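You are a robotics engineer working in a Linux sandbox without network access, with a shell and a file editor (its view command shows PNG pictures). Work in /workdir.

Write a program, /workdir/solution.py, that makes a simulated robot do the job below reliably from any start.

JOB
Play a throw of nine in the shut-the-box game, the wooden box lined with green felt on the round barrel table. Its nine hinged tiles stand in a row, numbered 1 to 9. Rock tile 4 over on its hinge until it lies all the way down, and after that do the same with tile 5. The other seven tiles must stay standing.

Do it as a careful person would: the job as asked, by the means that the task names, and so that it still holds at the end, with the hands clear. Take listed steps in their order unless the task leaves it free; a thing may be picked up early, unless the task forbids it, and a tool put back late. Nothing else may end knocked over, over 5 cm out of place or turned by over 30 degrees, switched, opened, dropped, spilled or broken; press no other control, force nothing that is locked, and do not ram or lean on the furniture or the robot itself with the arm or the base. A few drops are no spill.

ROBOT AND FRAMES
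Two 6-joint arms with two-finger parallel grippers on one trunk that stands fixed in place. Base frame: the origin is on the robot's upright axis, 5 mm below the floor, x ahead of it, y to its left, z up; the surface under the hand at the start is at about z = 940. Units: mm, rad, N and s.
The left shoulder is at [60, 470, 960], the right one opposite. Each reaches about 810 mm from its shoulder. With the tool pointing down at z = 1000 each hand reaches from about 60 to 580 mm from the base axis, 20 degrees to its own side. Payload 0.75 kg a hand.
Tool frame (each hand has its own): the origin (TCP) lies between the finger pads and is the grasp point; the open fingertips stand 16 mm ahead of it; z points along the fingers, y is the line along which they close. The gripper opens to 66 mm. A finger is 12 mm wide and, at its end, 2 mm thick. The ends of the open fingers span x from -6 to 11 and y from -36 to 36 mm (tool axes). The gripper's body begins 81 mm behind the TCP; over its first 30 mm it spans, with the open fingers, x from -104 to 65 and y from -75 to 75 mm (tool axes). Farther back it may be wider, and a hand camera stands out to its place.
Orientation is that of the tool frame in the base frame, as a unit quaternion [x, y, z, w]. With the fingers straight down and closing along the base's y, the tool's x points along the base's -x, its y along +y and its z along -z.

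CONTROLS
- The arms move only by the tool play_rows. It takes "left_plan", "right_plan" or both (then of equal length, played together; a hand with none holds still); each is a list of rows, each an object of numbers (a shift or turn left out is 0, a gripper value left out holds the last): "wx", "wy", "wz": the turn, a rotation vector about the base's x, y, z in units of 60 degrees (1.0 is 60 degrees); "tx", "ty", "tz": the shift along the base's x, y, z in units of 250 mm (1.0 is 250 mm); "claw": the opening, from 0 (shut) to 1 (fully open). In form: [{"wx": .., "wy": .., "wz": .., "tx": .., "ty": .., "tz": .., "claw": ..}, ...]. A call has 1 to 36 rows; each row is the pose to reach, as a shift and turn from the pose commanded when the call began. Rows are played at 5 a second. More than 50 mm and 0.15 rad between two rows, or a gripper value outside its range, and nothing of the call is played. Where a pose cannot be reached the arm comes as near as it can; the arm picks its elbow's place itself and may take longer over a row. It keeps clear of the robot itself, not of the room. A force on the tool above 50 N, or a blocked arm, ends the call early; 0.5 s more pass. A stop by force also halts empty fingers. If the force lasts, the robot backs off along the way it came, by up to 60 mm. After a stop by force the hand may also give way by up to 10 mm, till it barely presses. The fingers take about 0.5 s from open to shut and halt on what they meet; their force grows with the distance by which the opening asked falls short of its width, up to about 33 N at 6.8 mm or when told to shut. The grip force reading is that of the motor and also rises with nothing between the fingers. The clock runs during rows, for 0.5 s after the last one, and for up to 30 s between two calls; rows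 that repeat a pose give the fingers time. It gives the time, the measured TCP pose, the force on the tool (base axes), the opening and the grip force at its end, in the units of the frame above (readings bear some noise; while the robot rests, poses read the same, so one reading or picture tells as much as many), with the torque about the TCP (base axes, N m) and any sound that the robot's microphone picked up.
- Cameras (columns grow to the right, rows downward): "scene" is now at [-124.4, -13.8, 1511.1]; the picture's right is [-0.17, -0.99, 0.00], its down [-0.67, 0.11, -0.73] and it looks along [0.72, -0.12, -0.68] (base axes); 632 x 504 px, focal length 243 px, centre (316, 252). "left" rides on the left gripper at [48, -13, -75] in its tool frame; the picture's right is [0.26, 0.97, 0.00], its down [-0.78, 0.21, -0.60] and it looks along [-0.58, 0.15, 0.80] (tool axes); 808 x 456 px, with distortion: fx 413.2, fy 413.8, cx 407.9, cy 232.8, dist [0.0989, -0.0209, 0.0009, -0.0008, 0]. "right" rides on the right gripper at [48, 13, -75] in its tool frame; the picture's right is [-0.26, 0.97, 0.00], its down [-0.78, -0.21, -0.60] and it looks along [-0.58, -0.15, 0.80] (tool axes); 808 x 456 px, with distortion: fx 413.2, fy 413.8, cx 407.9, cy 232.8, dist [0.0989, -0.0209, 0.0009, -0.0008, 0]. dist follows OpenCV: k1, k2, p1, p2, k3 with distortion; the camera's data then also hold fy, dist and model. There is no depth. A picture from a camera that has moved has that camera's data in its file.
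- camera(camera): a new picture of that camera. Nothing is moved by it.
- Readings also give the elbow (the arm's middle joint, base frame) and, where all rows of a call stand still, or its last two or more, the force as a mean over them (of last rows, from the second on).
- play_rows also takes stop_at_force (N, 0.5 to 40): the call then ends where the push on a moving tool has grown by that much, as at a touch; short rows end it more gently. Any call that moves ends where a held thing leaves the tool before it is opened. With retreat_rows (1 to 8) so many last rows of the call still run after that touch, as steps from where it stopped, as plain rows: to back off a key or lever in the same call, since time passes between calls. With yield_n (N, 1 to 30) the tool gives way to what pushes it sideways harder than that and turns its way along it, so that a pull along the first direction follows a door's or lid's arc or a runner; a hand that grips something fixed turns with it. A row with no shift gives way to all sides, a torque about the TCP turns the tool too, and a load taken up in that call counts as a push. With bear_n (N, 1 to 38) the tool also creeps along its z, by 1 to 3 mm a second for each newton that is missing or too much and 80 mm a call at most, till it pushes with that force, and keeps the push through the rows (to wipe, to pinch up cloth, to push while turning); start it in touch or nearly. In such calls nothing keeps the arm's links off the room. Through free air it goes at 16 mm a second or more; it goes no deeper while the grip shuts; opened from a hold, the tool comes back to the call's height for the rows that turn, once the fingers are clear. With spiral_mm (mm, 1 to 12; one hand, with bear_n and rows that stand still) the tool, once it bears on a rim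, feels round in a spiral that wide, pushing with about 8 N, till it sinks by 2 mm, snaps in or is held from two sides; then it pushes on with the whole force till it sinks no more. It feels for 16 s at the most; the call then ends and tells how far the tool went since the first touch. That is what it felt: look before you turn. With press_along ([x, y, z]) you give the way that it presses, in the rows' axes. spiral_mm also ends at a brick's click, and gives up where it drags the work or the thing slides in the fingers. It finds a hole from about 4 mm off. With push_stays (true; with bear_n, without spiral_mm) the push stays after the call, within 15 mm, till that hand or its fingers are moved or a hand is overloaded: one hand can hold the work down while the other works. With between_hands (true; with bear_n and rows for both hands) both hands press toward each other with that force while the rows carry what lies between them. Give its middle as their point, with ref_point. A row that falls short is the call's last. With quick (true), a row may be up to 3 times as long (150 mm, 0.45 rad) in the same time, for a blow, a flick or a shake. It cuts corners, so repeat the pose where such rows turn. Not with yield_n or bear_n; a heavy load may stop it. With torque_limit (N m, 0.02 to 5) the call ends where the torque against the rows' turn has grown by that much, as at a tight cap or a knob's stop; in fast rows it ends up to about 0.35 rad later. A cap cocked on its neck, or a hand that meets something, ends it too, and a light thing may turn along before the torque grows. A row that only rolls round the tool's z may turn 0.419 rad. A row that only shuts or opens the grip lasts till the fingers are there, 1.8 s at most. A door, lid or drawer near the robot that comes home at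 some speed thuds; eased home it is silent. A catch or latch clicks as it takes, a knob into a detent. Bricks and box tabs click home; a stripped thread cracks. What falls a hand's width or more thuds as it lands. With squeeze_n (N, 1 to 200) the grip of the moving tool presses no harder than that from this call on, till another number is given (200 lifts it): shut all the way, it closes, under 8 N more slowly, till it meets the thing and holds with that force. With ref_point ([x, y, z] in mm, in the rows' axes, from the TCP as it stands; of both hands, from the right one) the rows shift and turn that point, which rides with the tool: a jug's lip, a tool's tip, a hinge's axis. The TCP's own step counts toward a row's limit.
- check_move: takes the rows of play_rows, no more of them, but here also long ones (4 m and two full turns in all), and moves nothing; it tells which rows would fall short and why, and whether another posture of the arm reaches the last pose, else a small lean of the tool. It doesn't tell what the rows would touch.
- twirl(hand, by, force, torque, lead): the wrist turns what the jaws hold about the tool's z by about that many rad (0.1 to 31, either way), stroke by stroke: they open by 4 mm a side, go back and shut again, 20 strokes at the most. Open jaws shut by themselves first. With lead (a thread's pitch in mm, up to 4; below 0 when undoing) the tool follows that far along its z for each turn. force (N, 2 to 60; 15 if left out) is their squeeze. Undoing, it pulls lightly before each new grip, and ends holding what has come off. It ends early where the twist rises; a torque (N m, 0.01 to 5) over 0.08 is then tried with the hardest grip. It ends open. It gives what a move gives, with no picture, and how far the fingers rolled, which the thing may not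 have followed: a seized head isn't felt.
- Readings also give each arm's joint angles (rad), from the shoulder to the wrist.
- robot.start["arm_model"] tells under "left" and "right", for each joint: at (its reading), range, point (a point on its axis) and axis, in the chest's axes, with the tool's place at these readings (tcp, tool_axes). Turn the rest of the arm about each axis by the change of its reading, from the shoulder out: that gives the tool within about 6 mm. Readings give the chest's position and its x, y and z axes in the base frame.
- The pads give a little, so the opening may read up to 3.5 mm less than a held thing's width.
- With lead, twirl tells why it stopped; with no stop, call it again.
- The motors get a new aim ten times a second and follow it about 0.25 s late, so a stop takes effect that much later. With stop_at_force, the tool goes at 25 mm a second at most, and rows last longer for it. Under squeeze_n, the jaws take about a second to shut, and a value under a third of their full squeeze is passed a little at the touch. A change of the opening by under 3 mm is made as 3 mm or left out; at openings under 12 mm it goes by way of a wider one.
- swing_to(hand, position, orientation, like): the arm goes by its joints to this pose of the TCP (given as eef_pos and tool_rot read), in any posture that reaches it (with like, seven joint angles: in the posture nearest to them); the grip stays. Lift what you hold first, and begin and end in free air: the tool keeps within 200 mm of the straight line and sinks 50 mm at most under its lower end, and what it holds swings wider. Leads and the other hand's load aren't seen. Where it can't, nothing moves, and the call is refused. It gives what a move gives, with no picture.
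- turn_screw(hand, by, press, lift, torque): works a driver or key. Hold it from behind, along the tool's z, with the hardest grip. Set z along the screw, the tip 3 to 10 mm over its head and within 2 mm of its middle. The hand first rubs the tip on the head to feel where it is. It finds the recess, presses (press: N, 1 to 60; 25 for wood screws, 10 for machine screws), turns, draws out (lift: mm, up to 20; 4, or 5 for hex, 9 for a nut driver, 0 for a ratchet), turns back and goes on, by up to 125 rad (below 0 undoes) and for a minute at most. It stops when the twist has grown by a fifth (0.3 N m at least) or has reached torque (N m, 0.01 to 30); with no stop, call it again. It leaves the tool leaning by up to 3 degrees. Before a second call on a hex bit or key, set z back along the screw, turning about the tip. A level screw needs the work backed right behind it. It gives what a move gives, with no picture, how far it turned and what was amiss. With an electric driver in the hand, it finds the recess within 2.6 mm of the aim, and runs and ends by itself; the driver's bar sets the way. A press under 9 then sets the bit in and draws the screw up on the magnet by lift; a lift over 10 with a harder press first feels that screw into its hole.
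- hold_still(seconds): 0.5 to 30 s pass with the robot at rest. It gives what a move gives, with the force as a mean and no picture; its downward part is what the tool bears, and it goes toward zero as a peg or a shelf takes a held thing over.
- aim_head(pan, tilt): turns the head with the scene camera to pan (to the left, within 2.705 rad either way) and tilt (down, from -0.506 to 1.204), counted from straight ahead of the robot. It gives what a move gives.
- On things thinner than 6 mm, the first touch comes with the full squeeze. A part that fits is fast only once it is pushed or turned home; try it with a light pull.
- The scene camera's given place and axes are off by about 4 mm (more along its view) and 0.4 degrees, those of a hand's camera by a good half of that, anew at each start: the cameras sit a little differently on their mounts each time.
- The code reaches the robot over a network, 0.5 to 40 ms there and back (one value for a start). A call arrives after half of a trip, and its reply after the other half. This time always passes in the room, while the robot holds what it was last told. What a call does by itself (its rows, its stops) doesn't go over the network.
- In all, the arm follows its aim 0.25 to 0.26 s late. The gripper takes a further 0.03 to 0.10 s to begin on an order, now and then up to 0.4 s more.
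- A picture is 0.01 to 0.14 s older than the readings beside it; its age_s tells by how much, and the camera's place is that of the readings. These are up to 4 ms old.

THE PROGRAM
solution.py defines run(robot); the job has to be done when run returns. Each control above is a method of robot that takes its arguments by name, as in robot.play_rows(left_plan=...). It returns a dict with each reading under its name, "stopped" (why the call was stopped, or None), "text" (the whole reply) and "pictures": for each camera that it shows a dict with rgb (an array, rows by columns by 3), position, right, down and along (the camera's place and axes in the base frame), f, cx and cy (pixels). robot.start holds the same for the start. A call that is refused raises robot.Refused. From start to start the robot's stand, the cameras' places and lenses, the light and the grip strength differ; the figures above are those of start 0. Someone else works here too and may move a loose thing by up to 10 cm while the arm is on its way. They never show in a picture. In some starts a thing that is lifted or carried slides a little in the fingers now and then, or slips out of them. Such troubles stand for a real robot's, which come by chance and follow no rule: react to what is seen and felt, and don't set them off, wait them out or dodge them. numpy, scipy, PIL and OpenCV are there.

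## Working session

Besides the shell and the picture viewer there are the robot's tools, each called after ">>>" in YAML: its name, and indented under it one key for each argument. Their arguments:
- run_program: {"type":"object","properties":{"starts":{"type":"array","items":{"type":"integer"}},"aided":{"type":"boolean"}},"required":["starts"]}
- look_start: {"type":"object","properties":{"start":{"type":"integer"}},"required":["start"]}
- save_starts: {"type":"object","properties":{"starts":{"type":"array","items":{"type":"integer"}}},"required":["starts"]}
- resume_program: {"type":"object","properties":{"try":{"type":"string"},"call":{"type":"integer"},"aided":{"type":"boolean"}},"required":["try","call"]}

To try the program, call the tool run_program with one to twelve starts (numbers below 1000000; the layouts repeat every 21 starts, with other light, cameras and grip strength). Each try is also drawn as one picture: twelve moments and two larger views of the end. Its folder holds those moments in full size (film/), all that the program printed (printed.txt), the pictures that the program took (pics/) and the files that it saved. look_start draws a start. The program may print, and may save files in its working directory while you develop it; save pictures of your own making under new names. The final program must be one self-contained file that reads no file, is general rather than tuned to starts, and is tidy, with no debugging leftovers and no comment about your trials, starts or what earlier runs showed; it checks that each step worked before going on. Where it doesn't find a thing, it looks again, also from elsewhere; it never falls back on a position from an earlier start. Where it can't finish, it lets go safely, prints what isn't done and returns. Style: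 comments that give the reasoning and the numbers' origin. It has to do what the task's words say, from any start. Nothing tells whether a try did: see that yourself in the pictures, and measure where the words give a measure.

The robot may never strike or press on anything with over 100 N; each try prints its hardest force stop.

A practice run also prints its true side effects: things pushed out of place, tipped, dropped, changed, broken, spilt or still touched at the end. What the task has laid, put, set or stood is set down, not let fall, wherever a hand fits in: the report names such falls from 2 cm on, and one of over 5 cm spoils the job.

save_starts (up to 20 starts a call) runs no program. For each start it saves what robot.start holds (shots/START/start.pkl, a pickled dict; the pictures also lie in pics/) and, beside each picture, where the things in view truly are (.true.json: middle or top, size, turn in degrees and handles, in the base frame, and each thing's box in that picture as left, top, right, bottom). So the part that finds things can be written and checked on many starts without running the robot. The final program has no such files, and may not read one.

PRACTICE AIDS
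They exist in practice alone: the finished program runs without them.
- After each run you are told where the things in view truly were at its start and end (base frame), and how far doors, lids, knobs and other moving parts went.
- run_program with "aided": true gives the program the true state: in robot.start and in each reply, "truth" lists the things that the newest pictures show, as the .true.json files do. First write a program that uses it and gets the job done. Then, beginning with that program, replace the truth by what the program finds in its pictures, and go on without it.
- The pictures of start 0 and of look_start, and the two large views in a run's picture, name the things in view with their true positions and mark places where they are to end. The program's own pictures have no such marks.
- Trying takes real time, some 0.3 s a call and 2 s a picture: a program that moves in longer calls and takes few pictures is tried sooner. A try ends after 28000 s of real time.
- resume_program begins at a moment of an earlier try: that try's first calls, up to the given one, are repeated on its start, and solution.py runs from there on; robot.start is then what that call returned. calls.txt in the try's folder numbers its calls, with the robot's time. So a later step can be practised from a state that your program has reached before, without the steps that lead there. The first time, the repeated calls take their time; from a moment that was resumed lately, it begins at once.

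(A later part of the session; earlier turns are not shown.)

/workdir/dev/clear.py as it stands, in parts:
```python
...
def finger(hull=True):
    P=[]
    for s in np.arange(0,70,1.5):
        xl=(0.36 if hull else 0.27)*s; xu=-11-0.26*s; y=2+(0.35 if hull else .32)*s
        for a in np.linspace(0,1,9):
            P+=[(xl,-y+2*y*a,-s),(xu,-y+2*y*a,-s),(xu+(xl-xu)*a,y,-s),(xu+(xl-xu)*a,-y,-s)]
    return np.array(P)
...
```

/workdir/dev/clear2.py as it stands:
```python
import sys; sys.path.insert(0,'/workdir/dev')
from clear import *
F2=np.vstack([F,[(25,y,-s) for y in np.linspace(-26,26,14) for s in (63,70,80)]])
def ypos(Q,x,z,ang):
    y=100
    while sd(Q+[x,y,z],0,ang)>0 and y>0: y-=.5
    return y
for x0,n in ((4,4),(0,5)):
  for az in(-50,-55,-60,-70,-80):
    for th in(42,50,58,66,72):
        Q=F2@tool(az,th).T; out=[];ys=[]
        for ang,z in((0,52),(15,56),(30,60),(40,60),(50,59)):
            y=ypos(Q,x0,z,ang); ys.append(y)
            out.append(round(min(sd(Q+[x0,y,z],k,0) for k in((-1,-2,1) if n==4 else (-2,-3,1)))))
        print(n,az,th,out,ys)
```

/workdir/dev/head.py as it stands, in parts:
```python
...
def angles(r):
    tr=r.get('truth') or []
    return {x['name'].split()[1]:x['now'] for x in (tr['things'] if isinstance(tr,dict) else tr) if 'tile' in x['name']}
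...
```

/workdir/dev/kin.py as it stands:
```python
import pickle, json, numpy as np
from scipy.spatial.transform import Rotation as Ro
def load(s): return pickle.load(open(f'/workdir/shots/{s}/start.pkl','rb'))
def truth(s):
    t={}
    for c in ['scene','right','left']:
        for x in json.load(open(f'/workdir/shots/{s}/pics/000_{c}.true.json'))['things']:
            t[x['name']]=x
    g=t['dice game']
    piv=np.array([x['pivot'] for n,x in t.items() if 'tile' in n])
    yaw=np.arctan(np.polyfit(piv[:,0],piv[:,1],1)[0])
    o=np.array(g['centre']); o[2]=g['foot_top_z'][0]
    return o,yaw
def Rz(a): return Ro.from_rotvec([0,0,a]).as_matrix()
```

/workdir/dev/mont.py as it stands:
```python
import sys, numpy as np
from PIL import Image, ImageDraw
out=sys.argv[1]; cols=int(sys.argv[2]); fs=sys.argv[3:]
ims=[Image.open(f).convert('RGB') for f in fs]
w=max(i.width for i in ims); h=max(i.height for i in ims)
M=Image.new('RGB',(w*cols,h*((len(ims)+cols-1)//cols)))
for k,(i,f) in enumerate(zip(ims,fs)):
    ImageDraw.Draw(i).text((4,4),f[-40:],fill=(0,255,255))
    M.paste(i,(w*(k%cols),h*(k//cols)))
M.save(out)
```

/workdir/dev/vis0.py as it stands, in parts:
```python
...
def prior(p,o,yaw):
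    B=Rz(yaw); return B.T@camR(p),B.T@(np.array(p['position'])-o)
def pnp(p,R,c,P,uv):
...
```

```bash
mkdir -p /workdir/src; cd /workdir; cat > src/a_vision.py <<'E'
from collections import namedtuple

import cv2
import numpy as np
from scipy.spatial.transform import Rotation

# ---------------------------------------------------------------------------
# The game's shape
#
# Box frame (mm): origin under the box's middle, x along the row from tile 1 to
# tile 9, y from the felt ("front") to the tiles ("rear"), z up.  The sizes are
# the game's own.  Where it stands comes from the pictures alone.
# ---------------------------------------------------------------------------
BOX_HALF = np.array([170.0, 100.0])
WALL_THICK, WALL_HIGH, WALL_ROUND = 10.0, 30.0, 4.0
FLOOR_Z, FELT_END = 8.5, 14.0
TILES = range(1, 10)
TILE_PITCH, HINGE_Y, HINGE_Z = 34.0, 60.0, 22.0
TILE_WIDE, TILE_THICK, TILE_FOOT, TILE_TOP, TILE_ROUND = 26.0, 7.0, -3.0, 45.0, 1.0
TILE_LEAN = 20.0    # degrees that a standing tile (hinge angle 0) leans to the rear
TILE_DOWN = 105.0   # hinge angle at which a tile lies on its stop

# A finger's end in the tool frame (mm).  Behind it the finger widens like a
# pyramid, up to a round knuckle on the camera's side.
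TIP = np.array([9.0, 0.0, 15.0])   # the corner nearest to the camera; paths are given for it
TIP_WIDE, TIP_THICK = 11.0, 2.0
FLARE_NEAR, FLARE_FAR, FLARE_SIDE = 0.26, 0.26, 0.32   # mm wider per mm behind the end
OPEN_WIDTH = 66.0

Block = namedtuple("Block", "centre axes half rounding")
Edges = namedtuple("Edges", "points directions")
Pose = namedtuple("Pose", "axes place")
Fit = namedtuple("Fit", "pose evidence share")


def turn(rotation_vector):
    return Rotation.from_rotvec(rotation_vector).as_matrix()


def turn_between(start, end):
    return Rotation.from_matrix(end @ start.T).as_rotvec()


def tile_point(tile, angle, along, back=0.0):
    """The point `along` a tile from its hinge and `back` behind its middle plane."""
    lean = np.radians(TILE_LEAN - angle)
    return np.array([TILE_PITCH * (tile - 5),
                     HINGE_Y + along * np.sin(lean) + back * np.cos(lean),
                     HINGE_Z + along * np.cos(lean) - back * np.sin(lean)])


def tile_block(tile, angle):
    return Block(tile_point(tile, angle, (TILE_FOOT + TILE_TOP) / 2),
                 turn([np.radians(angle - TILE_LEAN), 0, 0]),
                 np.array([TILE_WIDE, TILE_THICK, TILE_TOP - TILE_FOOT]) / 2, TILE_ROUND)


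def wall_block(across, side):
    """The wall at the low (side -1) or high (side 1) end of axis `across`."""
    centre, half = np.array([0, 0, WALL_HIGH / 2]), np.r_[BOX_HALF, WALL_HIGH / 2]
    centre[across] = side * (BOX_HALF[across] - WALL_THICK / 2)
    half[across] = WALL_THICK / 2
    return Block(centre, np.eye(3), half, WALL_ROUND)


def line(start, end, count):
    start, end = np.array(start, float), np.array(end, float)
    direction = (end - start) / np.linalg.norm(end - start)
    return Edges(np.linspace(start, end, count), np.tile(direction, (count, 1)))


def join(parts):
    parts = [Edges(np.zeros((0, 3)), np.zeros((0, 3))), *parts]
    return Edges(*(np.vstack(column) for column in zip(*parts)))


def block_edges(block, eye, axis, count):
    """Sample points on those rounded edges along `axis` that face the eye."""
    parts = []
    way, radius = block.axes[:, axis], block.rounding
    reach = way * (block.half[axis] - 3 * radius)
    i, j = (axis + 1) % 3, (axis + 2) % 3
    for first in (block.axes[:, i], -block.axes[:, i]):
        for second in (block.axes[:, j], -block.axes[:, j]):
            core = (block.centre + first * (block.half[i] - radius)
                    + second * (block.half[j] - radius))
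            sight = eye - core - way * ((eye - core) @ way)
            distance = np.linalg.norm(sight)
            least, most = sorted([sight @ first, sight @ second])
            if least <= radius < most:
                # An outline: it lies where the line of sight grazes the rounding.
                outward = np.cross(way, sight / distance)
                outward *= np.sign(outward @ (first + second))
            elif least > 0.25 * distance and radius <= TILE_ROUND:
                # A crease between two faces in view.  The walls' are too blunt to show.
                outward = (first + second) / np.sqrt(2)
            else:
                continue
            middle = core + radius * outward
            if middle[2] > FLOOR_Z:
                parts.append(line(middle - reach, middle + reach, count))
    return join(parts)


def tile_edges(block, eye):
    return join([block_edges(block, eye, 0, 5), block_edges(block, eye, 2, 9)])


def unhidden(edges, blocks, eye):
    """Drops the points whose line of sight runs through one of the blocks."""
    seen = np.ones(len(edges.points), bool)
    for block in blocks:
        start = (edges.points - block.centre) @ block.axes
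        way = (eye - edges.points) @ block.axes + 1e-9
        half = block.half - 0.4 * block.rounding - 0.3   # else a block hides its own outline
        bounds = np.sort([(-half - start) / way, (half - start) / way], axis=0)
        enters, leaves = bounds[0].max(1), bounds[1].min(1)
        seen &= (enters > leaves) | (leaves < 0) | (enters > 1)
    return Edges(edges.points[seen], edges.directions[seen])


def box_blocks(angles):
    return ([tile_block(tile, angle) for tile, angle in angles.items()]
            + [wall_block(across, side) for across in (0, 1) for side in (-1, 1)])


def box_edges(angles, eye):
    """All edges of the game that show from `eye`, with the tiles at these hinge angles."""
    (x, y), (inner_x, inner_y) = BOX_HALF, BOX_HALF - WALL_THICK
    parts = [tile_edges(tile_block(tile, angle), eye) for tile, angle in angles.items()]
    for felt_y in (-inner_y, FELT_END):
        parts.append(line([10 - inner_x, felt_y, FLOOR_Z], [inner_x - 10, felt_y, FLOOR_Z], 40))
    for side in (-1, 1):
        parts += [block_edges(wall_block(0, side), eye, 1, 24),
                  block_edges(wall_block(1, side), eye, 0, 40),
                  line([side * inner_x, 10 - inner_y, FLOOR_Z],
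                       [side * inner_x, FELT_END - 5, FLOOR_Z], 12),
                  line([side * x, 12 - y, 0], [side * x, y - 12, 0], 24),
                  line([12 - x, side * y, 0], [x - 12, side * y, 0], 40)]
    return unhidden(join(parts), box_blocks(angles), eye)


def finger_corners(side, width, behind):
    """A finger's corners `behind` its end: near outer, near inner, far outer, far inner."""
    return np.array([[x, side * (width / 2 + y), TIP[2] - behind]
                     for x in (TIP[0] + FLARE_NEAR * behind, TIP[0] - TIP_WIDE - FLARE_FAR * behind)
                     for y in (TIP_THICK + FLARE_SIDE * behind, 0.0)])


def finger_edges(width):
    """The outlines of both open fingers as their own camera sees them."""
    parts = []
    for side in (-1, 1):
        end, front, back = (finger_corners(side, width, behind) for behind in (0, 2, 30))
        parts += [line(front[0], back[0], 25), line(front[3], back[3], 25),
                  line(0.8 * end[1] + 0.2 * end[3], 0.2 * end[1] + 0.8 * end[3], 10)]
    return join(parts)


# ---------------------------------------------------------------------------
# Fitting a shape's edges to a picture
#
# Colours and light vary too much to go by, so only edges count.
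# ---------------------------------------------------------------------------
EDGE_FLOOR = 0.02    # change of log brightness per pixel below which grain drowns an edge
EDGE_BINS = 8        # edge directions told apart in the coarse search
CHANCE = 0.25        # how well a point in the wrong place matches on average


class Picture:
    """A camera's picture without its lens distortion, with the edges in it."""

    def __init__(self, shot):
        self.focal = np.array([shot["f"], shot.get("fy", shot["f"])])
        self.centre = np.array([shot["cx"], shot["cy"]])
        axes = np.c_[shot["right"], shot["down"], shot["along"]]
        self.pose = Pose(Rotation.from_matrix(axes).as_matrix(), np.array(shot["position"], float))
        rgb = np.asarray(shot["rgb"], np.float32)
        self.size = np.array(rgb.shape[1::-1])
        lens = np.vstack([np.c_[np.diag(self.focal), self.centre], [0, 0, 1]])
        source, _ = cv2.initUndistortRectifyMap(lens, np.array(shot.get("dist", np.zeros(5)), float),
                                                None, lens, rgb.shape[1::-1], cv2.CV_32FC2)
        self.usable = ((source > 2) & (source < self.size - 3)).all(2).astype(np.uint8)
        self.usable[[0, -1]] = self.usable[:, [0, -1]] = 0
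        # In the logarithm an edge is as strong in shade as in light; the 20 tames dark grain.
        self.shade = np.log(20 + cv2.remap(rgb, source, None, cv2.INTER_LINEAR,
                                           borderMode=cv2.BORDER_REPLICATE))
        smooth = cv2.GaussianBlur(self.shade, (0, 0), 1.0)
        self.slopes = [cv2.Sobel(smooth, -1, 1, 0) / 8, cv2.Sobel(smooth, -1, 0, 1) / 8]

    def project(self, points, pose):
        """Pixels of the points; the pose may be a stack of poses."""
        seen = (points - pose.place[..., None, :]) @ pose.axes
        depth = np.maximum(seen[..., 2:], 1.0)
        return seen[..., :2] / depth * self.focal + self.centre - 0.5

    def lookup(self, pixels):
        """Row and column of each pixel; those outside go to the unusable border."""
        whole = np.clip(pixels + 0.5, 0, self.size - 1).astype(int)
        return whole[..., 1], whole[..., 0]

    def normals(self, edges, pose):
        pixels = self.project(edges.points, pose)
        way = self.project(edges.points + 0.5 * edges.directions, pose) - pixels
        way /= np.linalg.norm(way, axis=1, keepdims=True) + 1e-9
        return pixels, np.c_[-way[:, 1], way[:, 0]]

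    def mask_fingers(self, mount, width):
        """Marks what the hand's own fingers and knuckles cover as unusable."""
        for side in (-1, 1):
            blade = np.vstack([finger_corners(side, width, behind) for behind in (0, 62)])
            knuckle = np.array([[x, side * (width / 2 + y), z] for y in (0, 27)
                                for x, z in ((0, -40), (25, -40), (33, -48), (35, -58), (0, -70))])
            for part in (blade, knuckle):
                hull = cv2.convexHull(self.project(part, mount).astype(np.int32))
                cv2.fillConvexPoly(self.usable, hull, 0)
                cv2.polylines(self.usable, [hull], True, 0, 12)

    def nearness(self, widths):
        """For each width (px), how near each pixel is to an edge of each direction.

        What the neighbourhood scores anyway is taken off, so that clutter doesn't attract.
        """
        gx, gy = self.slopes
        direction = 0.5 * np.arctan2(2 * (gx * gy).sum(2), (gx * gx - gy * gy).sum(2))
        strength = np.minimum(100 / EDGE_FLOOR * np.sqrt((gx * gx + gy * gy).sum(2)), 30000)
        found = cv2.Canny((strength * np.cos(direction)).astype(np.int16),
                          (strength * np.sin(direction)).astype(np.int16), 100, 200, L2gradient=True)
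        maps = [[] for _ in widths]
        for index in range(EDGE_BINS):
            aligned = np.abs(np.sin(direction - np.pi * index / EDGE_BINS)) < 0.3
            distance = cv2.distanceTransform(1 - (found > 0) * aligned * self.usable, cv2.DIST_L2, 3)
            for stack, width in zip(maps, widths):
                near = np.exp(-0.5 * (np.minimum(distance, 99) / width) ** 2)
                stack.append((near - 0.7 * cv2.blur(near, (61, 61))) * self.usable)
        return np.array(maps)

    def match(self, edges, pose, width):
        """Looks across each model edge for the nearest picture edge of its direction.

        Returns those edges' pixels, the normals, a weight from 0 to 1, and what is in view.
        """
        pixels, normals = self.normals(edges, pose)
        in_view = self.usable[self.lookup(pixels)] > 0
        if not in_view.any():
            return pixels, normals, np.zeros(len(pixels)), in_view
        steps = np.arange(-3 * width, 3 * width + 0.01, 0.5)
        probes = (pixels[:, None] + steps[:, None] * normals[:, None]).astype(np.float32)
        gx, gy = (cv2.remap(slope, probes, None, cv2.INTER_LINEAR) for slope in self.slopes)
        nx, ny = normals.T[:, :, None, None]
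        across = ((gx * nx + gy * ny) ** 2).sum(2)
        askew = ((gy * nx - gx * ny) ** 2).sum(2)
        peak = (across >= np.roll(across, 1, 1)) & (across > np.roll(across, -1, 1))
        # The 16 halves the weight of an edge that runs 14 degrees off.
        quality = peak * across / (across + 16 * askew + EDGE_FLOOR ** 2)
        quality *= np.exp(-0.5 * (steps / width) ** 2) * self.usable[self.lookup(probes)]
        best = steps[quality.argmax(1)]
        return pixels + best[:, None] * normals, normals, quality.max(1) * in_view, in_view

    def evidence(self, edges, pose):
        """How much better than chance the edges match, and the share of them that does."""
        *_, weights, in_view = self.match(edges, pose, 1.5)
        return weights.sum() - CHANCE * in_view.sum(), weights.sum() / max(in_view.sum(), 1)


class Search:
    """Finds the camera's pose in a shape's frame, near a guess.

    A change of pose is six numbers: a turn about `pivot` and a shift, each
    counted in its expected `spread` (degrees, mm).
    """

    def __init__(self, picture, edges_from, guess, pivot, spread):
        self.picture, self.edges_from, self.guess, self.pivot = picture, edges_from, guess, pivot
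        self.spread = np.r_[np.radians(spread[:3]), spread[3:]]

    def pose(self, change):
        change = change * self.spread
        turned = turn(change[..., :3])
        return Pose(turned @ self.guess.axes,
                    self.pivot + turned @ (self.guess.place - self.pivot) + change[..., 3:])

    def pixel_rates(self, points, change):
        """How far the points' pixels move with each of the six numbers."""
        pixels = self.picture.project(points, self.pose(change + 0.01 * np.eye(7, 6, -1)))
        return (pixels[1:] - pixels[0]) / 0.01

    def candidates(self, draws, count=10):
        """Scores many random poses roughly; returns the best that differ from each other."""
        picture, random = self.picture, np.random.default_rng(0)
        edges = self.edges_from(self.guess.place)
        pixels, normals = picture.normals(edges, self.guess)
        near = np.flatnonzero((np.abs(pixels - picture.size / 2) < picture.size / 2 + 60).all(1))
        if len(near) == 0:
            return []
        near = random.permutation(near)[:300]
        points = edges.points[near]
        bins = np.rint(np.arctan2(*normals[near].T[::-1]) / np.pi * EDGE_BINS).astype(int) % EDGE_BINS

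        def score(changes, nearness):
            return np.concatenate([
                nearness[(bins, *picture.lookup(picture.project(points, self.pose(part))))].sum(1)
                for part in np.array_split(changes, 1 + len(changes) // 1000)])

        rough, fine = picture.nearness((6.0, 3.0))
        changes = 1.2 * random.normal(size=(draws, 6))
        changes = changes[np.argsort(-score(changes, rough))[:150]]
        # Each then climbs by random steps that move the points a few pixels.
        rates = self.pixel_rates(points, np.zeros(6)).reshape(6, -1)
        metric = rates @ rates.T / len(points)
        for step in (4.0, 3.0, 2.0):
            stride = np.linalg.cholesky(np.linalg.inv(metric / step ** 2 + 4 * np.eye(6)))
            trials = changes[:, None] + random.normal(size=(len(changes), 25, 6)) @ stride.T
            trials[:, 0] = changes
            scores = score(trials.reshape(-1, 6), fine).reshape(len(changes), -1)
            changes = trials[np.arange(len(changes)), scores.argmax(1)]
        distinct = []
        for change in changes[np.argsort(-scores.max(1))]:
            if all((change - other) @ metric @ (change - other) > 8 ** 2 for other in distinct):
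                distinct.append(change)
        return distinct[:count]

    def refine(self, change):
        """Least squares on the nearest edges, sought in an ever narrower band."""
        for width in (4, 3, 2, 2, 1.5):
            edges = self.edges_from(self.pose(change).place)
            found, normals, weights, _ = self.picture.match(edges, self.pose(change), width)
            rates = (self.pixel_rates(edges.points, change) * normals).sum(2)
            for _ in range(3):
                misses = ((found - self.picture.project(edges.points, self.pose(change))) * normals).sum(1)
                # An edge's points err together, so each counts as if 3 px unsure.
                pull = rates * weights / (1 + (2 * misses / width) ** 2) / 3 ** 2
                change = change + np.linalg.solve(pull @ rates.T + np.eye(6), pull @ misses - change)
        pose = self.pose(change)
        return Fit(pose, *self.picture.evidence(self.edges_from(pose.place), pose))

    def best(self, draws):
        fits = [self.refine(change) for change in [np.zeros(6), *self.candidates(draws)]]
        return max(fits, key=lambda fit: fit.evidence)


def measure_tile(picture, pose, angles, tile):
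    """A tile's hinge angle, or None where too little of the tile shows."""
    others = box_blocks({other: angle for other, angle in angles.items() if other != tile})

    def evidence(angle):
        edges = tile_edges(tile_block(tile, angle), pose.place)
        return picture.evidence(unhidden(edges, others, pose.place), pose)[0]

    rough = max(np.arange(0, TILE_DOWN + 1, 1.5), key=evidence)
    angle = max(rough + np.arange(-1, 1.1, 0.5), key=evidence)
    return float(angle) if evidence(angle) > 4 else None


def felt_spots(picture, count=3):
    """Box poses (base frame) at which a patch of the felt's size is greener than its rim."""
    cell, table = 4.0, 940.0   # mm; the felt's height is only needed roughly here
    xs, ys = np.arange(150, 1050, cell), np.arange(-550, 450, cell)
    grid = np.stack([*np.meshgrid(xs, ys), np.full((len(ys), len(xs)), table + FLOOR_Z)], -1)
    pixels = picture.project(grid.reshape(-1, 3), picture.pose).reshape(len(ys), len(xs), 2)
    green = cv2.remap(picture.shade[..., 1] - picture.shade[..., 0], pixels.astype(np.float32),
                      None, cv2.INTER_LINEAR, borderMode=cv2.BORDER_REPLICATE)
    around = np.stack(np.meshgrid(*[np.arange(-220, 221, cell)] * 2), -1)
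    front = WALL_THICK - BOX_HALF[1]
    half = np.array([BOX_HALF[0] - WALL_THICK, (FELT_END - front) / 2])
    yaws, scores = np.radians(np.arange(-40, 41, 4)), []
    for yaw in yaws:
        local = around @ turn([0, 0, yaw])[:2, :2] - [0, (FELT_END + front) / 2]
        outside = (np.abs(local) - half).max(2)
        felt, rim = outside < 0, (outside > 0) & (outside < 25)
        scores.append(cv2.filter2D(green, -1, felt / felt.sum() - rim / rim.sum()))
    scores, spots = np.array(scores), []
    for _ in range(count):
        index, row, column = np.unravel_index(scores.argmax(), scores.shape)
        spots.append(Pose(turn([0, 0, yaws[index]]), np.array([xs[column], ys[row], table])))
        scores[:, np.hypot(*(grid[..., :2] - spots[-1].place[:2]).transpose(2, 0, 1)) < 80] = -np.inf
    return spots


def seen_from(frame, pose):
    """The pose in the axes of `frame`."""
    return Pose(frame.axes.T @ pose.axes, frame.axes.T @ (pose.place - frame.place))


def frame_holding(pose, local):
    """The frame in which `pose` reads as `local`."""
    axes = pose.axes @ local.axes.T
    return Pose(axes, pose.place - axes @ local.place)


def find_box(picture, angles):
    """The box's pose in the base frame from the head's picture, and how well it fits."""
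    fits = [Search(picture, lambda eye: box_edges(angles, eye), seen_from(spot, picture.pose),
                   np.zeros(3), [0.3, 0.3, 3, 10, 10, 6]).best(1000)
            for spot in felt_spots(picture)]
    fit = max(fits, key=lambda fit: fit.evidence)
    box = frame_holding(picture.pose, fit.pose)
    yaw = np.arctan2(box.axes[1, 0], box.axes[0, 0])
    return Pose(turn([0, 0, yaw]), box.place), fit
E
cat > dev/t_scene.py <<'E'
import sys,time; sys.path[:0]=['/workdir/dev','/workdir/src']
from kin import load,truth
from a_vision import *
np.set_printoptions(precision=1,suppress=True,linewidth=170)
A={n:0. for n in TILES}
for s in range(20):
    p=Picture(load(s)['pictures']['scene']); t=time.time(); b,f=find_box(p,A); o,yaw=truth(s)
    print(s,b.place-o,round(np.degrees(np.arctan2(b.axes[1,0],b.axes[0,0])-yaw),1),round(f.evidence),round(f.share,2),round(time.time()-t,1))
E
python3 dev/t_scene.py
```

```text
0 [ 9.  -2.  -2.1] -0.3 103 0.45 1.6
1 [-0.5 -0.6 -0.4] 0.4 128 0.52 1.7
2 [-4.6 -3.6  9.9] -0.4 138 0.5 1.5
3 [-2.  -5.3  2.5] -0.1 114 0.49 1.4
4 [-5.3  2.9  9.9] 0.1 119 0.47 1.3
5 [-14.2   9.5   8.9] 0.1 110 0.45 1.5
6 [-0.9  1.4 -1.9] 0.1 145 0.53 1.5
7 [11.6 -0.8 -5.4] 0.4 122 0.49 1.3
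8 [-13.4  -9.1  10.3] -0.5 148 0.51 1.8
9 [-1.1 -3.1 10.2] -0.3 127 0.48 1.8
10 [12.2  3.2 -6.4] -0.4 153 0.53 1.4
11 [16.4  8.5 -4.1] 0.7 119 0.47 1.8
12 [-7.2 -2.   6.7] -0.1 74 0.38 1.4
13 [-26.9  -7.   12.6] -0.3 78 0.39 1.6
14 [2.  0.5 9. ] -0.6 102 0.43 1.6
15 [-0.9  0.1  4.2] 0.2 108 0.46 1.3
16 [-1.8 -0.3 -0.2] 0.6 159 0.53 1.4
17 [-6.1  2.6  4. ] 0.0 134 0.5 1.5
18 [14.9  4.5 -4.9] -0.5 170 0.55 1.3
19 [-7.2 11.2  7.7] -0.0 99 0.43 1.8
```

```bash
cd /workdir; cat > dev/t_fing.py <<'E'
import sys,time,pickle; sys.path[:0]=['/workdir/dev','/workdir/src']
from kin import load,truth
import a_vision as V
from a_vision import *
from scipy.optimize import least_squares
np.set_printoptions(precision=2,suppress=True,linewidth=170)
def toolpose(d,h): return Pose(Rotation.from_quat(d[h+'_tool_rot']).as_matrix(),np.array(d[h+'_eef_pos']))
def overlay(p,edges,pose,sc=2):
    im=(np.exp(p.shade)-20).clip(0,255); im=(255*(im/255)**.7).astype(np.uint8); im[p.usable==0,2]//=2;im[p.usable==0,2]+=60
    im=cv2.resize(im,None,fx=sc,fy=sc,interpolation=cv2.INTER_CUBIC)
    for u in p.project(edges.points,pose): cv2.circle(im,tuple(int(v) for v in np.clip((u+.5)*sc,-9,9999)),1,(0,255,255),-1)
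    return im
if __name__=='__main__':
  ims=[]
  for s in (3,5):
    d=load(s)
    for h in('right','left'):
        p=Picture(d['pictures'][h]); g=seen_from(toolpose(d,h),p.pose)
        f=Search(p,lambda e:finger_edges(66),g,g.place,[.25,.25,.25,2.5,2.5,2.5]).best(2000)
        print(s,h,f.pose.place-g.place,f.share)
        p.mask_fingers(f.pose,66)
        ims.append(overlay(p,finger_edges(66),f.pose,1))
  cv2.imwrite('/tmp/m.png',np.vstack([np.hstack(ims[:2]),np.hstack(ims[2:])])[...,::-1])
E
python3 dev/t_fing.py
```

```text
3 right [-2.88  1.76  5.24] 0.44699792534201305
3 left [2.51 0.37 3.78] 0.568400965268717
5 right [-1.94  1.71  2.34] 0.5666031974309438
5 left [-0.31 -0.25  5.26] 0.49867765112134604
```

View /tmp/m.png

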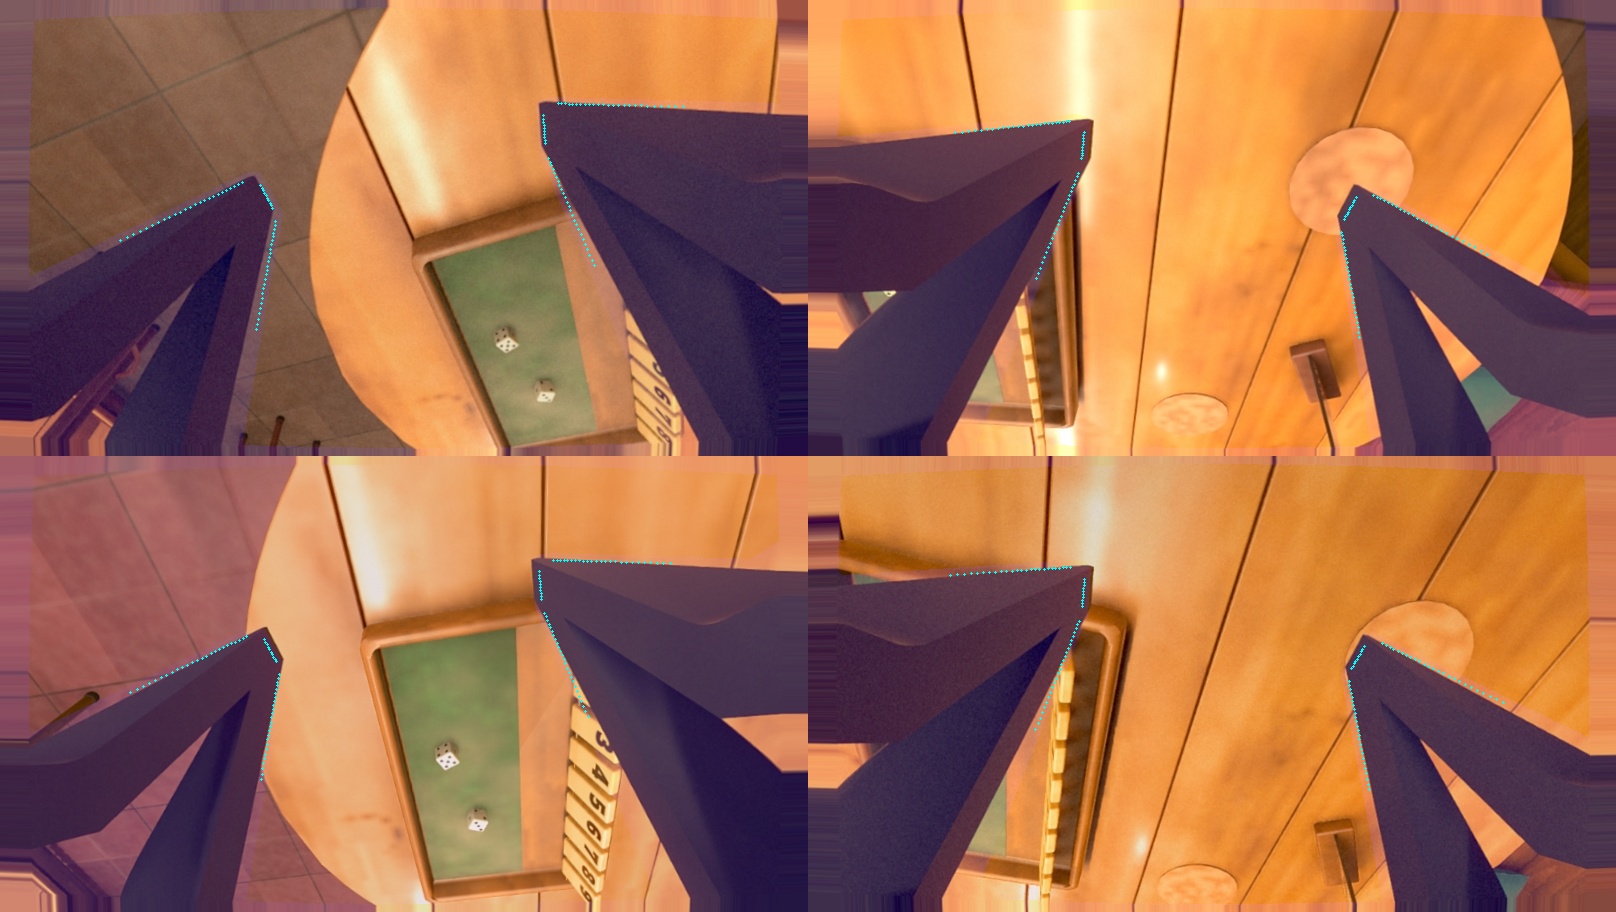

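```bash
cd /workdir; cat > dev/t_fing2.py <<'E'
import sys; sys.path[:0]=['/workdir/dev','/workdir/src']
from t_fing import *
from scipy.sparse import lil_matrix
def corners(z,side,width,b):
    xn,fn,yo,fs,xf,ff,yi,fi,zn,zf=z
    return np.array([[xn+fn*b,side*(width/2+yo+fs*b),zn-b],[xn+fn*b,side*(width/2+yi+fi*b),zn-b],[xf-ff*b,side*(width/2+yo+fs*b),zf-b],[xf-ff*b,side*(width/2+yi+fi*b),zf-b]])
def edges(z,width):
    parts=[]
    for side in(-1,1):
        e,f,b=(corners(z,side,width,s) for s in(0,2,30))
        parts+=[line(f[0],b[0],25)]
        if width>0: parts+=[line(f[3],b[3],25),line(.8*e[1]+.2*e[3],.2*e[1]+.8*e[3],10)]
    return join(parts)
D=[];keys={}
for s in range(20):
    d=load(s)
    for h in('right','left'):
        p=Picture(d['pictures'][h]); del p.shade; keys[s,h]=len(keys); D.append((p,seen_from(toolpose(d,h),p.pose),66,keys[s,h]))
for run,i in(('006',5),('006',7),('007',3),('007',4),('007',6)):
    r=pickle.load(open(f'/workdir/runs/{run}_start1/log.pkl','rb'))['log'][i];h=r['cam'];p=Picture(r['pictures'][h]);D.append((p,D[keys[1,h]][1],0,keys[1,h]))
z=np.array([9,.26,2,.32,-2,.12,-1,0,15,15.]); X=np.zeros((len(keys),6)); sp=np.array([.0044]*3+[2.5]*3)
def pose(g,x): return Pose(turn(x[:3]*sp[:3])@g.axes,g.place+x[3:]*sp[3:])
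for it,w in enumerate((5,4,3,2,1.5)):
    if it<3:
      for p,g,wd,k in D:
        if wd:
            f=Search(p,lambda e:edges(z,66),g,g.place,[.25,.25,.25,2.5,2.5,2.5]).best(1000); X[k]=np.r_[turn_between(g.axes,f.pose.axes),f.pose.place-g.place]/sp
    M=[p.match(edges(z,wd),pose(g,X[k]),w) for p,g,wd,k in D]
    def res(v):
        z=v[:10];X=v[10:].reshape(-1,6);E={w_:edges(z,w_).points for w_ in(0,66)}
        return np.concatenate([((p.project(E[wd],pose(g,X[k]))-m[0])*m[1]).sum(1)*np.sqrt(m[2]) for (p,g,wd,k),m in zip(D,M)]+[X.ravel()*.7])
    n=len(res(np.r_[z,X.ravel()]));S=lil_matrix((n,10+X.size));S[:,:10]=1;a=0
    for (p,g,wd,k),m in zip(D,M): S[a:a+len(m[2]),10+6*k:16+6*k]=1;a+=len(m[2])
    for i in range(X.size): S[a+i,10+i]=1
    r=least_squares(res,np.r_[z,X.ravel()],jac_sparsity=S,loss='soft_l1',x_scale='jac',max_nfev=40);z=r.x[:10];X=r.x[10:].reshape(-1,6)
    print(z,np.median(np.abs(r.fun)),np.mean([m[2].mean() for m in M]))
print((X*sp)[0::2,3:].mean(0),(X*sp)[1::2,3:].mean(0),(X*sp)[:,3:].std(0),np.degrees((X*sp)[:,:3].std(0)))
print(np.array([m[2].mean() for m in M]))
ims=[]
for j in(6,7,40,42):
    p,g,wd,k=D[j]
    print(np.c_[((p.project(edges(z,wd).points,pose(g,X[k]))-M[j][0])*M[j][1]).sum(1)].ravel()[::4])
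E
python3 dev/t_fing2.py
```

```text
[ 9.63  0.21  0.91  0.42  0.08  0.32 -1.1   0.08 12.16 12.19] 0.1546225081315793 0.826066484039493
[ 9.98  0.2   0.96  0.44  0.68  0.36 -1.43  0.1  11.31 11.3 ] 0.14715664238916734 0.9119370234863592
[10.04  0.2   1.04  0.44  0.83  0.36 -1.53  0.1  11.02 11.02] 0.10300923038081428 0.9107464419520838
[10.05  0.2   0.99  0.44  0.81  0.36 -1.51  0.1  11.08 11.1 ] 0.0345513542962535 0.9070388124996512
[10.06  0.2   1.    0.44  0.84  0.36 -1.53  0.1  11.04 11.03] 0.02713603299685095 0.9033953409670973
[-1.28  0.9   0.17] [ 1.18  2.42 -0.23] [2.21 1.67 2.47] [0.15 0.13 0.16]
[0.92 0.81 0.94 0.92 0.92 0.91 0.92 0.88 0.9  0.89 0.94 0.86 0.96 0.9  0.91 0.96 0.93 0.94 0.91 0.92 0.92 0.89 0.9  0.92 0.89 0.9  0.92 0.91 0.94 0.9  0.9  0.92 0.94
 0.94 0.93 0.91 0.91 0.95 0.9  0.92 0.75 0.74 0.91 0.9  0.77]
[-0.   -0.   -0.    0.    0.    0.   -1.49  0.   -0.   -0.01 -0.01 -0.02 -0.03 -0.01  0.01  0.02  0.01  0.   -0.   -0.01 -0.02 -0.03 -0.01 -0.02 -0.02 -0.03 -0.05 -0.06
  0.49 -0.02]
[ 0.46  0.47 -0.03 -0.02 -0.01  0.   -0.49 -0.52 -0.01 -0.01 -0.5   0.5   0.01 -0.    0.01  0.01  0.    0.5  -0.01 -0.02 -0.03 -0.04 -0.01 -0.01 -0.01 -0.01 -0.02 -0.02
 -0.   -0.02]
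[-0.03 -0.03 -0.03 -0.02 -0.02 -0.02 -0.01 -1.02 -0.04 -0.07 -0.09  0.38 -0.16]
[-0.   -0.   -0.   -0.   -0.01 -0.01 -0.01 -0.52 -0.02 -0.03 -0.03 -0.04 -0.05]
```

```bash
cd /workdir; python3 - <<'E'
s=open('dev/t_fing2.py').read()
s=s.replace("xn,fn,yo,fs,xf,ff,yi,fi,zn,zf=z","xn,fn,yo,fs,xf,ff,wc,fi,zn,zf=z; yi=0; width=width or wc")
s=s.replace("z=np.array([9,.26,2,.32,-2,.12,-1,0,15,15.])","z=np.array([8.1,.2,2.7,.44,-1.5,.36,-3,0.1,15.3,15.3])")
open('dev/t_fing2.py','w').write(s)
E
python3 dev/t_fing2.py | head -7
```

```text
[ 8.26  0.2   2.49  0.44 -1.45  0.36 -3.01  0.1  15.24 15.27] 0.12838833778242248 0.9151259269433695
[ 8.24  0.2   2.62  0.44 -1.44  0.36 -3.1   0.1  15.23 15.24] 0.10582417391766305 0.9146344609272881
[ 8.25  0.2   2.58  0.44 -1.44  0.36 -3.11  0.1  15.23 15.22] 0.11212098072196042 0.9125589353755814
[ 8.25  0.2   2.59  0.44 -1.44  0.36 -3.14  0.1  15.22 15.24] 0.03371444957448367 0.9094987407501642
[ 8.25  0.2   2.59  0.44 -1.44  0.36 -3.16  0.1  15.22 15.25] 0.020429638334183264 0.9048888914223723
[-1.29  1.49  0.19] [ 1.21  1.87 -0.26] [2.3  1.59 2.59] [0.15 0.13 0.16]
[0.92 0.81 0.93 0.92 0.92 0.9  0.92 0.89 0.91 0.89 0.95 0.86 0.96 0.9  0.91 0.95 0.93 0.94 0.91 0.92 0.92 0.88 0.9  0.93 0.88 0.9  0.92 0.91 0.93 0.89 0.92 0.93 0.94
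```

```bash
cd /workdir; python3 - <<'E'
s=open('src/a_vision.py').read()
s=s.replace("TIP = np.array([9.0, 0.0, 15.0])","TIP = np.array([8.2, 0.0, 15.2])").replace("TIP_WIDE, TIP_THICK = 11.0, 2.0","TIP_WIDE, TIP_THICK = 9.7, 2.6")
s=s.replace("FLARE_NEAR, FLARE_FAR, FLARE_SIDE = 0.26, 0.26, 0.32   # mm wider per mm behind the end","FLARE_NEAR, FLARE_FAR, FLARE_OUTER, FLARE_INNER = 0.2, 0.36, 0.44, 0.1   # per mm behind the end")
s=s.replace("for y in (TIP_THICK + FLARE_SIDE * behind, 0.0)","for y in (TIP_THICK + FLARE_OUTER * behind, FLARE_INNER * behind)")
open('src/a_vision.py','w').write(s)
s=open('dev/clear.py').read()
s=s.replace("xl=(0.36 if hull else 0.27)*s; xu=-11-0.26*s; y=2+(0.35 if hull else .32)*s","xl=0.2*s; xu=-9.7-0.36*s; y=1.2+.44*s").replace("np.arange(0,70,1.5)","np.arange(0,60,1.5)")
open('dev/clear.py','w').write(s)
E
python3 dev/clear2.py | head -25
cat > dev/t_old.py <<'E'
import sys; sys.path[:0]=['/workdir/dev','/workdir/src']
from t_fing import *
from head import boxpose,angles as tang
N={'one':1,'two':2,'three':3,'four':4,'five':5,'six':6,'seven':7,'eight':8,'nine':9}
d=load(1); mount={}
for h in('right','left'):
    p=Picture(d['pictures'][h]); g=seen_from(toolpose(d,h),p.pose)
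    mount[h]=Search(p,lambda e:finger_edges(66),g,g.place,[.25,.25,.25,2.5,2.5,2.5]).best(2000).pose
ims=[]
for run in sys.argv[1:]:
  for i,r in enumerate(pickle.load(open(f'/workdir/runs/{run}_start1/log.pkl','rb'))['log']):
    h=r['cam']
    if h=='scene': continue
    box=Pose(turn([0,0,np.radians(2.2)]),np.array([616,-67.5,939.])) if run>='006' else Pose(turn([0,0,np.radians(2.6)]),np.array([614,-75,939.]))
    A={n:0. for n in TILES}; A.update({N[k]:v for k,v in tang(r).items()})
    t=time.time(); p=Picture(r['pictures'][h]); p.mask_fingers(mount[h],r[h+'_grip_width'])
    T=seen_from(box,toolpose(r,h)); g=Pose(T.axes@mount[h].axes,T.place+T.axes@mount[h].place); tip=T.place+T.axes@TIP
    f=Search(p,lambda e:box_edges(A,e),g,tip,[3,3,3,10,10,10]).best(20000)
    T2=frame_holding(f.pose,mount[h]); t1=time.time()-t
    print(run,i,h,'tip',(T2.place+T2.axes@TIP).round(1),'bias',(T2.place+T2.axes@TIP-tip).round(1),'rot',np.degrees(turn_between(T.axes,T2.axes)).round(1),round(f.evidence),round(f.share,2),A[4],[measure_tile(p,f.pose,A,n) for n in(3,4,5)],round(t1,1),round(time.time()-t-t1,1))
    cv2.imwrite(f'/tmp/o_{run}_{i}.png',overlay(p,box_edges(A,f.pose.place),f.pose,1)[...,::-1])
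E
python3 dev/t_old.py 002 003 006 007
```

```text
4 -50 42 [12, 8, 10, 14, 17] [84.5, 73.5, 62.0, 53.0, 44.0]
4 -50 50 [12, 6, 7, 11, 13] [83.5, 72.5, 60.5, 51.5, 43.5]
4 -50 58 [12, 3, 4, 7, 7] [82.5, 71.5, 59.0, 51.0, 43.0]
4 -50 66 [11, 3, 1, 2, 0] [81.5, 71.0, 58.5, 50.5, 43.0]
4 -50 72 [11, 2, -1, -1, -1] [81.0, 70.0, 58.0, 50.5, 43.0]
4 -55 42 [12, 9, 10, 14, 17] [84.5, 73.5, 62.0, 53.0, 44.0]
4 -55 50 [13, 7, 7, 10, 12] [83.5, 72.5, 60.5, 52.0, 43.5]
4 -55 58 [13, 6, 4, 6, 7] [82.5, 72.0, 59.5, 51.0, 43.0]
4 -55 66 [13, 5, 0, 2, 2] [81.5, 71.0, 58.5, 50.5, 43.0]
4 -55 72 [13, 4, -1, -1, -1] [81.0, 70.0, 58.0, 50.5, 43.0]
4 -60 42 [12, 10, 10, 13, 17] [84.5, 73.5, 62.5, 53.0, 44.5]
4 -60 50 [13, 9, 8, 10, 12] [83.5, 73.0, 61.0, 52.0, 43.5]
4 -60 58 [13, 8, 5, 6, 7] [82.5, 72.0, 59.5, 51.0, 43.0]
4 -60 66 [14, 7, 2, 2, 2] [81.5, 71.0, 58.5, 50.5, 43.0]
4 -60 72 [14, 6, -1, -1, -1] [81.0, 70.0, 58.0, 50.0, 43.0]
4 -70 42 [12, 12, 12, 12, 15] [84.5, 74.0, 62.5, 53.5, 44.5]
4 -70 50 [13, 13, 10, 9, 11] [83.5, 73.0, 61.0, 52.0, 43.5]
4 -70 58 [14, 12, 7, 6, 7] [82.5, 72.0, 59.5, 51.0, 43.0]
4 -70 66 [14, 11, 4, 2, 2] [81.5, 71.0, 58.5, 50.5, 43.0]
4 -70 72 [15, 11, 3, 0, -1] [81.0, 70.5, 58.0, 50.0, 43.0]
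4 -80 42 [12, 12, 12, 12, 13] [84.0, 74.0, 63.0, 53.5, 44.5]
4 -80 50 [13, 12, 12, 11, 11] [83.5, 73.0, 61.0, 52.0, 43.5]
4 -80 58 [14, 13, 11, 9, 7] [82.5, 72.0, 59.5, 51.0, 43.0]
4 -80 66 [14, 13, 9, 6, 3] [81.5, 71.0, 58.5, 50.0, 42.5]
4 -80 72 [15, 13, 8, 4, 0] [81.0, 70.0, 57.5, 50.0, 42.5]Traceback (most recent call last):
  File "/workdir/dev/t_old.py", line 16, in <module>
    t=time.time(); p=Picture(r['pictures'][h]); p.mask_fingers(mount[h],r[h+'_grip_width'])
                                                                        ~^^^^^^^^^^^^^^^^^
KeyError: 'right_grip_width'
```

```bash
cd /workdir; python3 - <<'E'
import pickle
for run in('002','003','006','007'):
    L=pickle.load(open(f'/workdir/runs/{run}_start1/log.pkl','rb'))['log']; print(list(L[0]),list(L[0]['pictures'][L[0]['cam']])); print(L[0]['text'][:400])
E
```

```text
['stopped', 'text', 'taken', 'truth', 'pictures', 'tag', 'cam'] ['position', 'right', 'down', 'along', 'f', 'cx', 'cy', 'fy', 'dist', 'model', 'age_s', 'rgb']
taken
['stopped', 'text', 'taken', 'truth', 'pictures', 'tag', 'cam'] ['position', 'right', 'down', 'along', 'f', 'cx', 'cy', 'fy', 'dist', 'model', 'age_s', 'rgb']
taken
['stopped', 'text', 'taken', 'truth', 'pictures', 'tag', 'cam'] ['position', 'right', 'down', 'along', 'f', 'cx', 'cy', 'fy', 'dist', 'model', 'age_s', 'rgb']
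taken
['stopped', 'text', 'taken', 'truth', 'pictures', 'tag', 'cam'] ['position', 'right', 'down', 'along', 'f', 'cx', 'cy', 'fy', 'dist', 'model', 'age_s', 'rgb']
taken
```

```bash
cd /workdir; python3 - <<'E'
s=open('dev/t_old.py').read()
s=s.replace("mount={}","mount={};given={}").replace("    mount[h]=Search","    given[h]=g; mount[h]=Search")
s=s.replace("r[h+'_grip_width']","W(run,i,h)").replace("toolpose(r,h)","frame_holding(p.pose,given[h])")
s=s.replace("ims=[]\n","""def W(run,i,h):
    if run=='006': return 0 if h=='left' else 66 if i<2 else 33 if i==2 else 10
    if run=='007': return 66 if h=='left' or i in(1,2,12) else 0
    if run=='003': return 0 if h=='right' and i>=5 else 66
    return 66
""")
open('dev/t_old.py','w').write(s)
E
python3 dev/t_old.py 002 003 006 007
```

```text
002 0 right tip [-352.   -38.3  214.5] bias [16.8  7.5 -2.3] rot [5.5 0.7 7.1] -23 0.21 -0.0 [None, 38.5, None] 1.2 0.2
002 1 left tip [-223.   215.8  241.8] bias [ 3.6  6.  -3.9] rot [ 4.  -3.4  2.8] 22 0.49 -0.0 [None, None, None] 1.0 0.2
002 2 left tip [-223.8  215.4  242. ] bias [ 2.8  5.5 -3.6] rot [ 4.  -2.9  1.9] 22 0.48 -0.0 [None, None, None] 1.1 0.2
002 3 right tip [-257.8  -44.1  209.5] bias [-4.1 -5.6  3.6] rot [ 2.2 -4.4 -4.5] 44 0.37 -0.0 [None, None, None] 1.3 0.2
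002 4 right tip [-223.4   42.   130.6] bias [-6.5 12.   5.8] rot [ 2.1 -2.8 -0.2] 94 0.65 -0.0 [0.0, -0.5, -0.5] 1.2 0.2
002 5 right tip [-225.9   43.   104.6] bias [-7.3 14.9  8. ] rot [ 2.  -2.4  0.2] 131 0.78 -0.0 [0.5, 0.5, 0.0] 1.2 0.2
002 6 left tip [-152.5  196.8  140.3] bias [-1.6 -2.5  2.3] rot [-0.9 -2.1 -1.2] 219 0.72 -0.0 [0.0, 0.5, 0.0] 1.2 0.2
003 0 right tip [-138.9  -61.2  140.7] bias [-0.9  3.4 -0.1] rot [ 0.7 -3.2 -2.6] 215 0.71 -0.0 [0.0, 0.5, 0.0] 1.3 0.2
003 1 right tip [-101.2  -30.   118.1] bias [-2.1  7.   3.5] rot [ 0.  -2.6 -2.3] 174 0.72 -0.0 [0.0, 0.0, 1.0] 1.2 0.2
003 2 right tip [-74.5  19.9  99.6] bias [-5.7  8.2  6.6] rot [-0.3 -2.3 -1.6] 116 0.64 -0.0 [-1.0, 0.0, -0.5] 1.2 0.2
003 3 right tip [-37.6 -22.8  86.5] bias [-3.   5.9 -5. ] rot [-1.7 -1.1 -3.3] 111 0.69 -0.0 [30.5, -1.0, 0.0] 1.2 0.2
003 4 right tip [-82.9  37.5  66. ] bias [-9.5 13.1  4.7] rot [ 1.5 -2.   0. ] 104 0.66 -0.0 [0.5, 0.0, 0.0] 1.2 0.2
003 5 right tip [-84.4  36.3  68. ] bias [-10.5  12.2   6.6] rot [ 1.1 -2.1  0.4] 91 0.68 -0.0 [0.0, 0.5, 2.5] 1.2 0.2
003 6 left tip [-116.8  174.6  112.1] bias [-0.7 -1.9  2.6] rot [-1.  -1.7 -1.7] 195 0.68 -0.0 [0.0, -0.5, 0.0] 1.2 0.2
003 7 right tip [-41.4  96.4  77.5] bias [-4.5 15.   3.7] rot [ 1.4 -2.7 -0.9] 61 0.63 -0.0 [None, 0.0, 0.0] 1.1 0.2
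003 8 left tip [-117.3  173.8  111.2] bias [-1.3 -2.8  1.8] rot [-1.1 -2.  -1.4] 178 0.65 -0.0 [0.5, 0.0, 0.0] 1.3 0.2
006 0 right tip [-56.2 -92.7  99.1] bias [-2.6 10.4  7.5] rot [ 1.1 -3.8 -2.1] 56 0.77 -0.0 [None, None, None] 1.3 0.2
006 1 right tip [-20.9 -92.1  50. ] bias [ 1.4 12.9  5.7] rot [ 1.1 -3.7 -1.9] 33 0.7 -0.0 [None, None, None] 1.1 0.2
006 2 right tip [-16.1 -85.4  22.1] bias [ 0.3 17.7 10.6] rot [ 1.5 -3.7 -2.2] 22 0.6 -0.0 [None, None, None] 1.1 0.2
006 3 right tip [-14.9 -98.2  22.3] bias [ 0.   7.5 11. ] rot [2.1 0.2 1.2] 3 0.48 -0.0 [None, None, None] 1.0 0.2
006 5 left tip [-41.3  93.4  54. ] bias [2.4 3.7 2.6] rot [ 0.2 -2.3  0.2] 101 0.68 -0.0 [1.0, 0.0, -1.0] 1.2 0.2
006 6 right tip [-14.9 -96.5   9.4] bias [ 0.   9.2 -2. ] rot [-0.1 -0.1 -0.4] 2 0.53 -0.0 [None, None, None] 1.0 0.2
006 7 left tip [-36.5  80.1  53.2] bias [2.2 3.5 3.6] rot [-0.5 -2.2  0.1] 96 0.69 6.2 [1.0, 5.0, -0.5] 1.3 0.2
006 8 right tip [-14.9 -98.7  18.4] bias [0.  7.1 7.1] rot [1.3 0.1 1. ] 1 0.35 6.2 [None, None, None] 1.0 0.2
006 9 left tip [-33.7  66.4  54.3] bias [2.1 2.5 3.9] rot [-0.7 -2.3  0.2] 84 0.67 24.4 [0.0, 22.5, -0.5] 1.2 0.2
006 10 right tip [-14.8 -98.7  14.2] bias [-0.   7.2  2.9] rot [0.5 0.2 0.7] 1 0.36 24.4 [None, None, None] 1.0 0.2
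006 11 left tip [-28.1  54.4  59. ] bias [2.9 1.5 3.2] rot [-1.  -2.4  0.2] 82 0.64 36.3 [None, None, 0.0] 1.2 0.2
006 12 right tip [-14.4 -96.6   9.6] bias [ 0.  10.3 -1.7] rot [-0.  -0.1 -0.3] 2 0.5 36.3 [None, None, None] 1.0 0.2
007 0 left tip [-97.3 133.9  97.4] bias [ 4.3 -0.3  0.7] rot [-0.  -2.6  0.9] 141 0.69 36.9 [0.0, 36.5, 0.0] 1.2 0.2
007 1 right tip [-82.8 -43.6  98.7] bias [-2.3  7.6 -0.6] rot [-0.7 -2.2 -2.8] 169 0.68 36.9 [0.5, 38.0, 0.0] 1.2 0.2
007 2 right tip [-69.6  21.9  98. ] bias [-4.3 14.7  3.3] rot [ 1.  -2.7 -1.4] 94 0.66 36.9 [None, 37.0, 0.5] 1.2 0.2
007 3 right tip [-60.3  37.2  90. ] bias [-9.6 11.8  8.2] rot [ 0.3 -1.9 -0.8] 82 0.68 36.9 [None, 35.0, 0.0] 1.2 0.2
007 4 right tip [-43.   58.2  75. ] bias [-10.1  11.3   6.4] rot [ 1.2 -2.4 -1. ] 69 0.65 36.9 [None, 37.0, 0.0] 1.2 0.2
007 5 left tip [-96.5 133.4  96.5] bias [ 5.1 -1.  -0.1] rot [-0.1 -2.6  1. ] 136 0.67 36.9 [0.0, 37.0, 0.0] 1.2 0.2
007 6 right tip [-46.2  45.8  58.5] bias [-14.5  12.5   7.3] rot [ 1.6 -2.3 -0.8] 55 0.59 55.7 [None, 55.5, None] 1.1 0.2
007 7 left tip [-97.7 134.7  97.1] bias [3.8 0.4 0.5] rot [-0.1 -2.6  0.8] 140 0.68 55.7 [0.0, 55.5, 0.0] 1.2 0.2
007 8 right tip [-50.8  36.5  39. ] bias [-14.6  12.2   7.9] rot [ 0.8 -1.  -0.3] 28 0.51 88.6 [None, 88.5, None] 1.2 0.2
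007 9 left tip [-97.9 135.3  97.3] bias [3.7 1.  0.8] rot [ 0.  -2.6  0.7] 143 0.7 88.6 [0.0, None, 0.0] 1.1 0.2
007 10 right tip [-40.3  23.2  31.5] bias [-7.3 12.5  5.8] rot [-1.  -0.3  0.6] 31 0.57 105.0 [3.0, 103.5, None] 1.3 0.2
007 11 left tip [-97.7 134.3  97. ] bias [ 3.9 -0.   0.5] rot [ 0.1 -2.6  0.9] 143 0.7 105.0 [0.0, None, 0.0] 1.2 0.2
007 12 right tip [-85.4 -45.1  96.8] bias [-2.   7.8 -0.3] rot [-0.9 -2.2 -2.8] 179 0.69 105.0 [0.0, 106.0, 0.5] 1.2 0.2
```

```bash
cd /workdir; python3 dev/mont.py /tmp/m.png 2 /tmp/o_007_1.png /tmp/o_007_4.png /tmp/o_007_6.png /tmp/o_007_10.png /tmp/o_006_5.png /tmp/o_006_11.png /tmp/o_003_0.png /tmp/o_003_6.png
```

```text
(no output)
```

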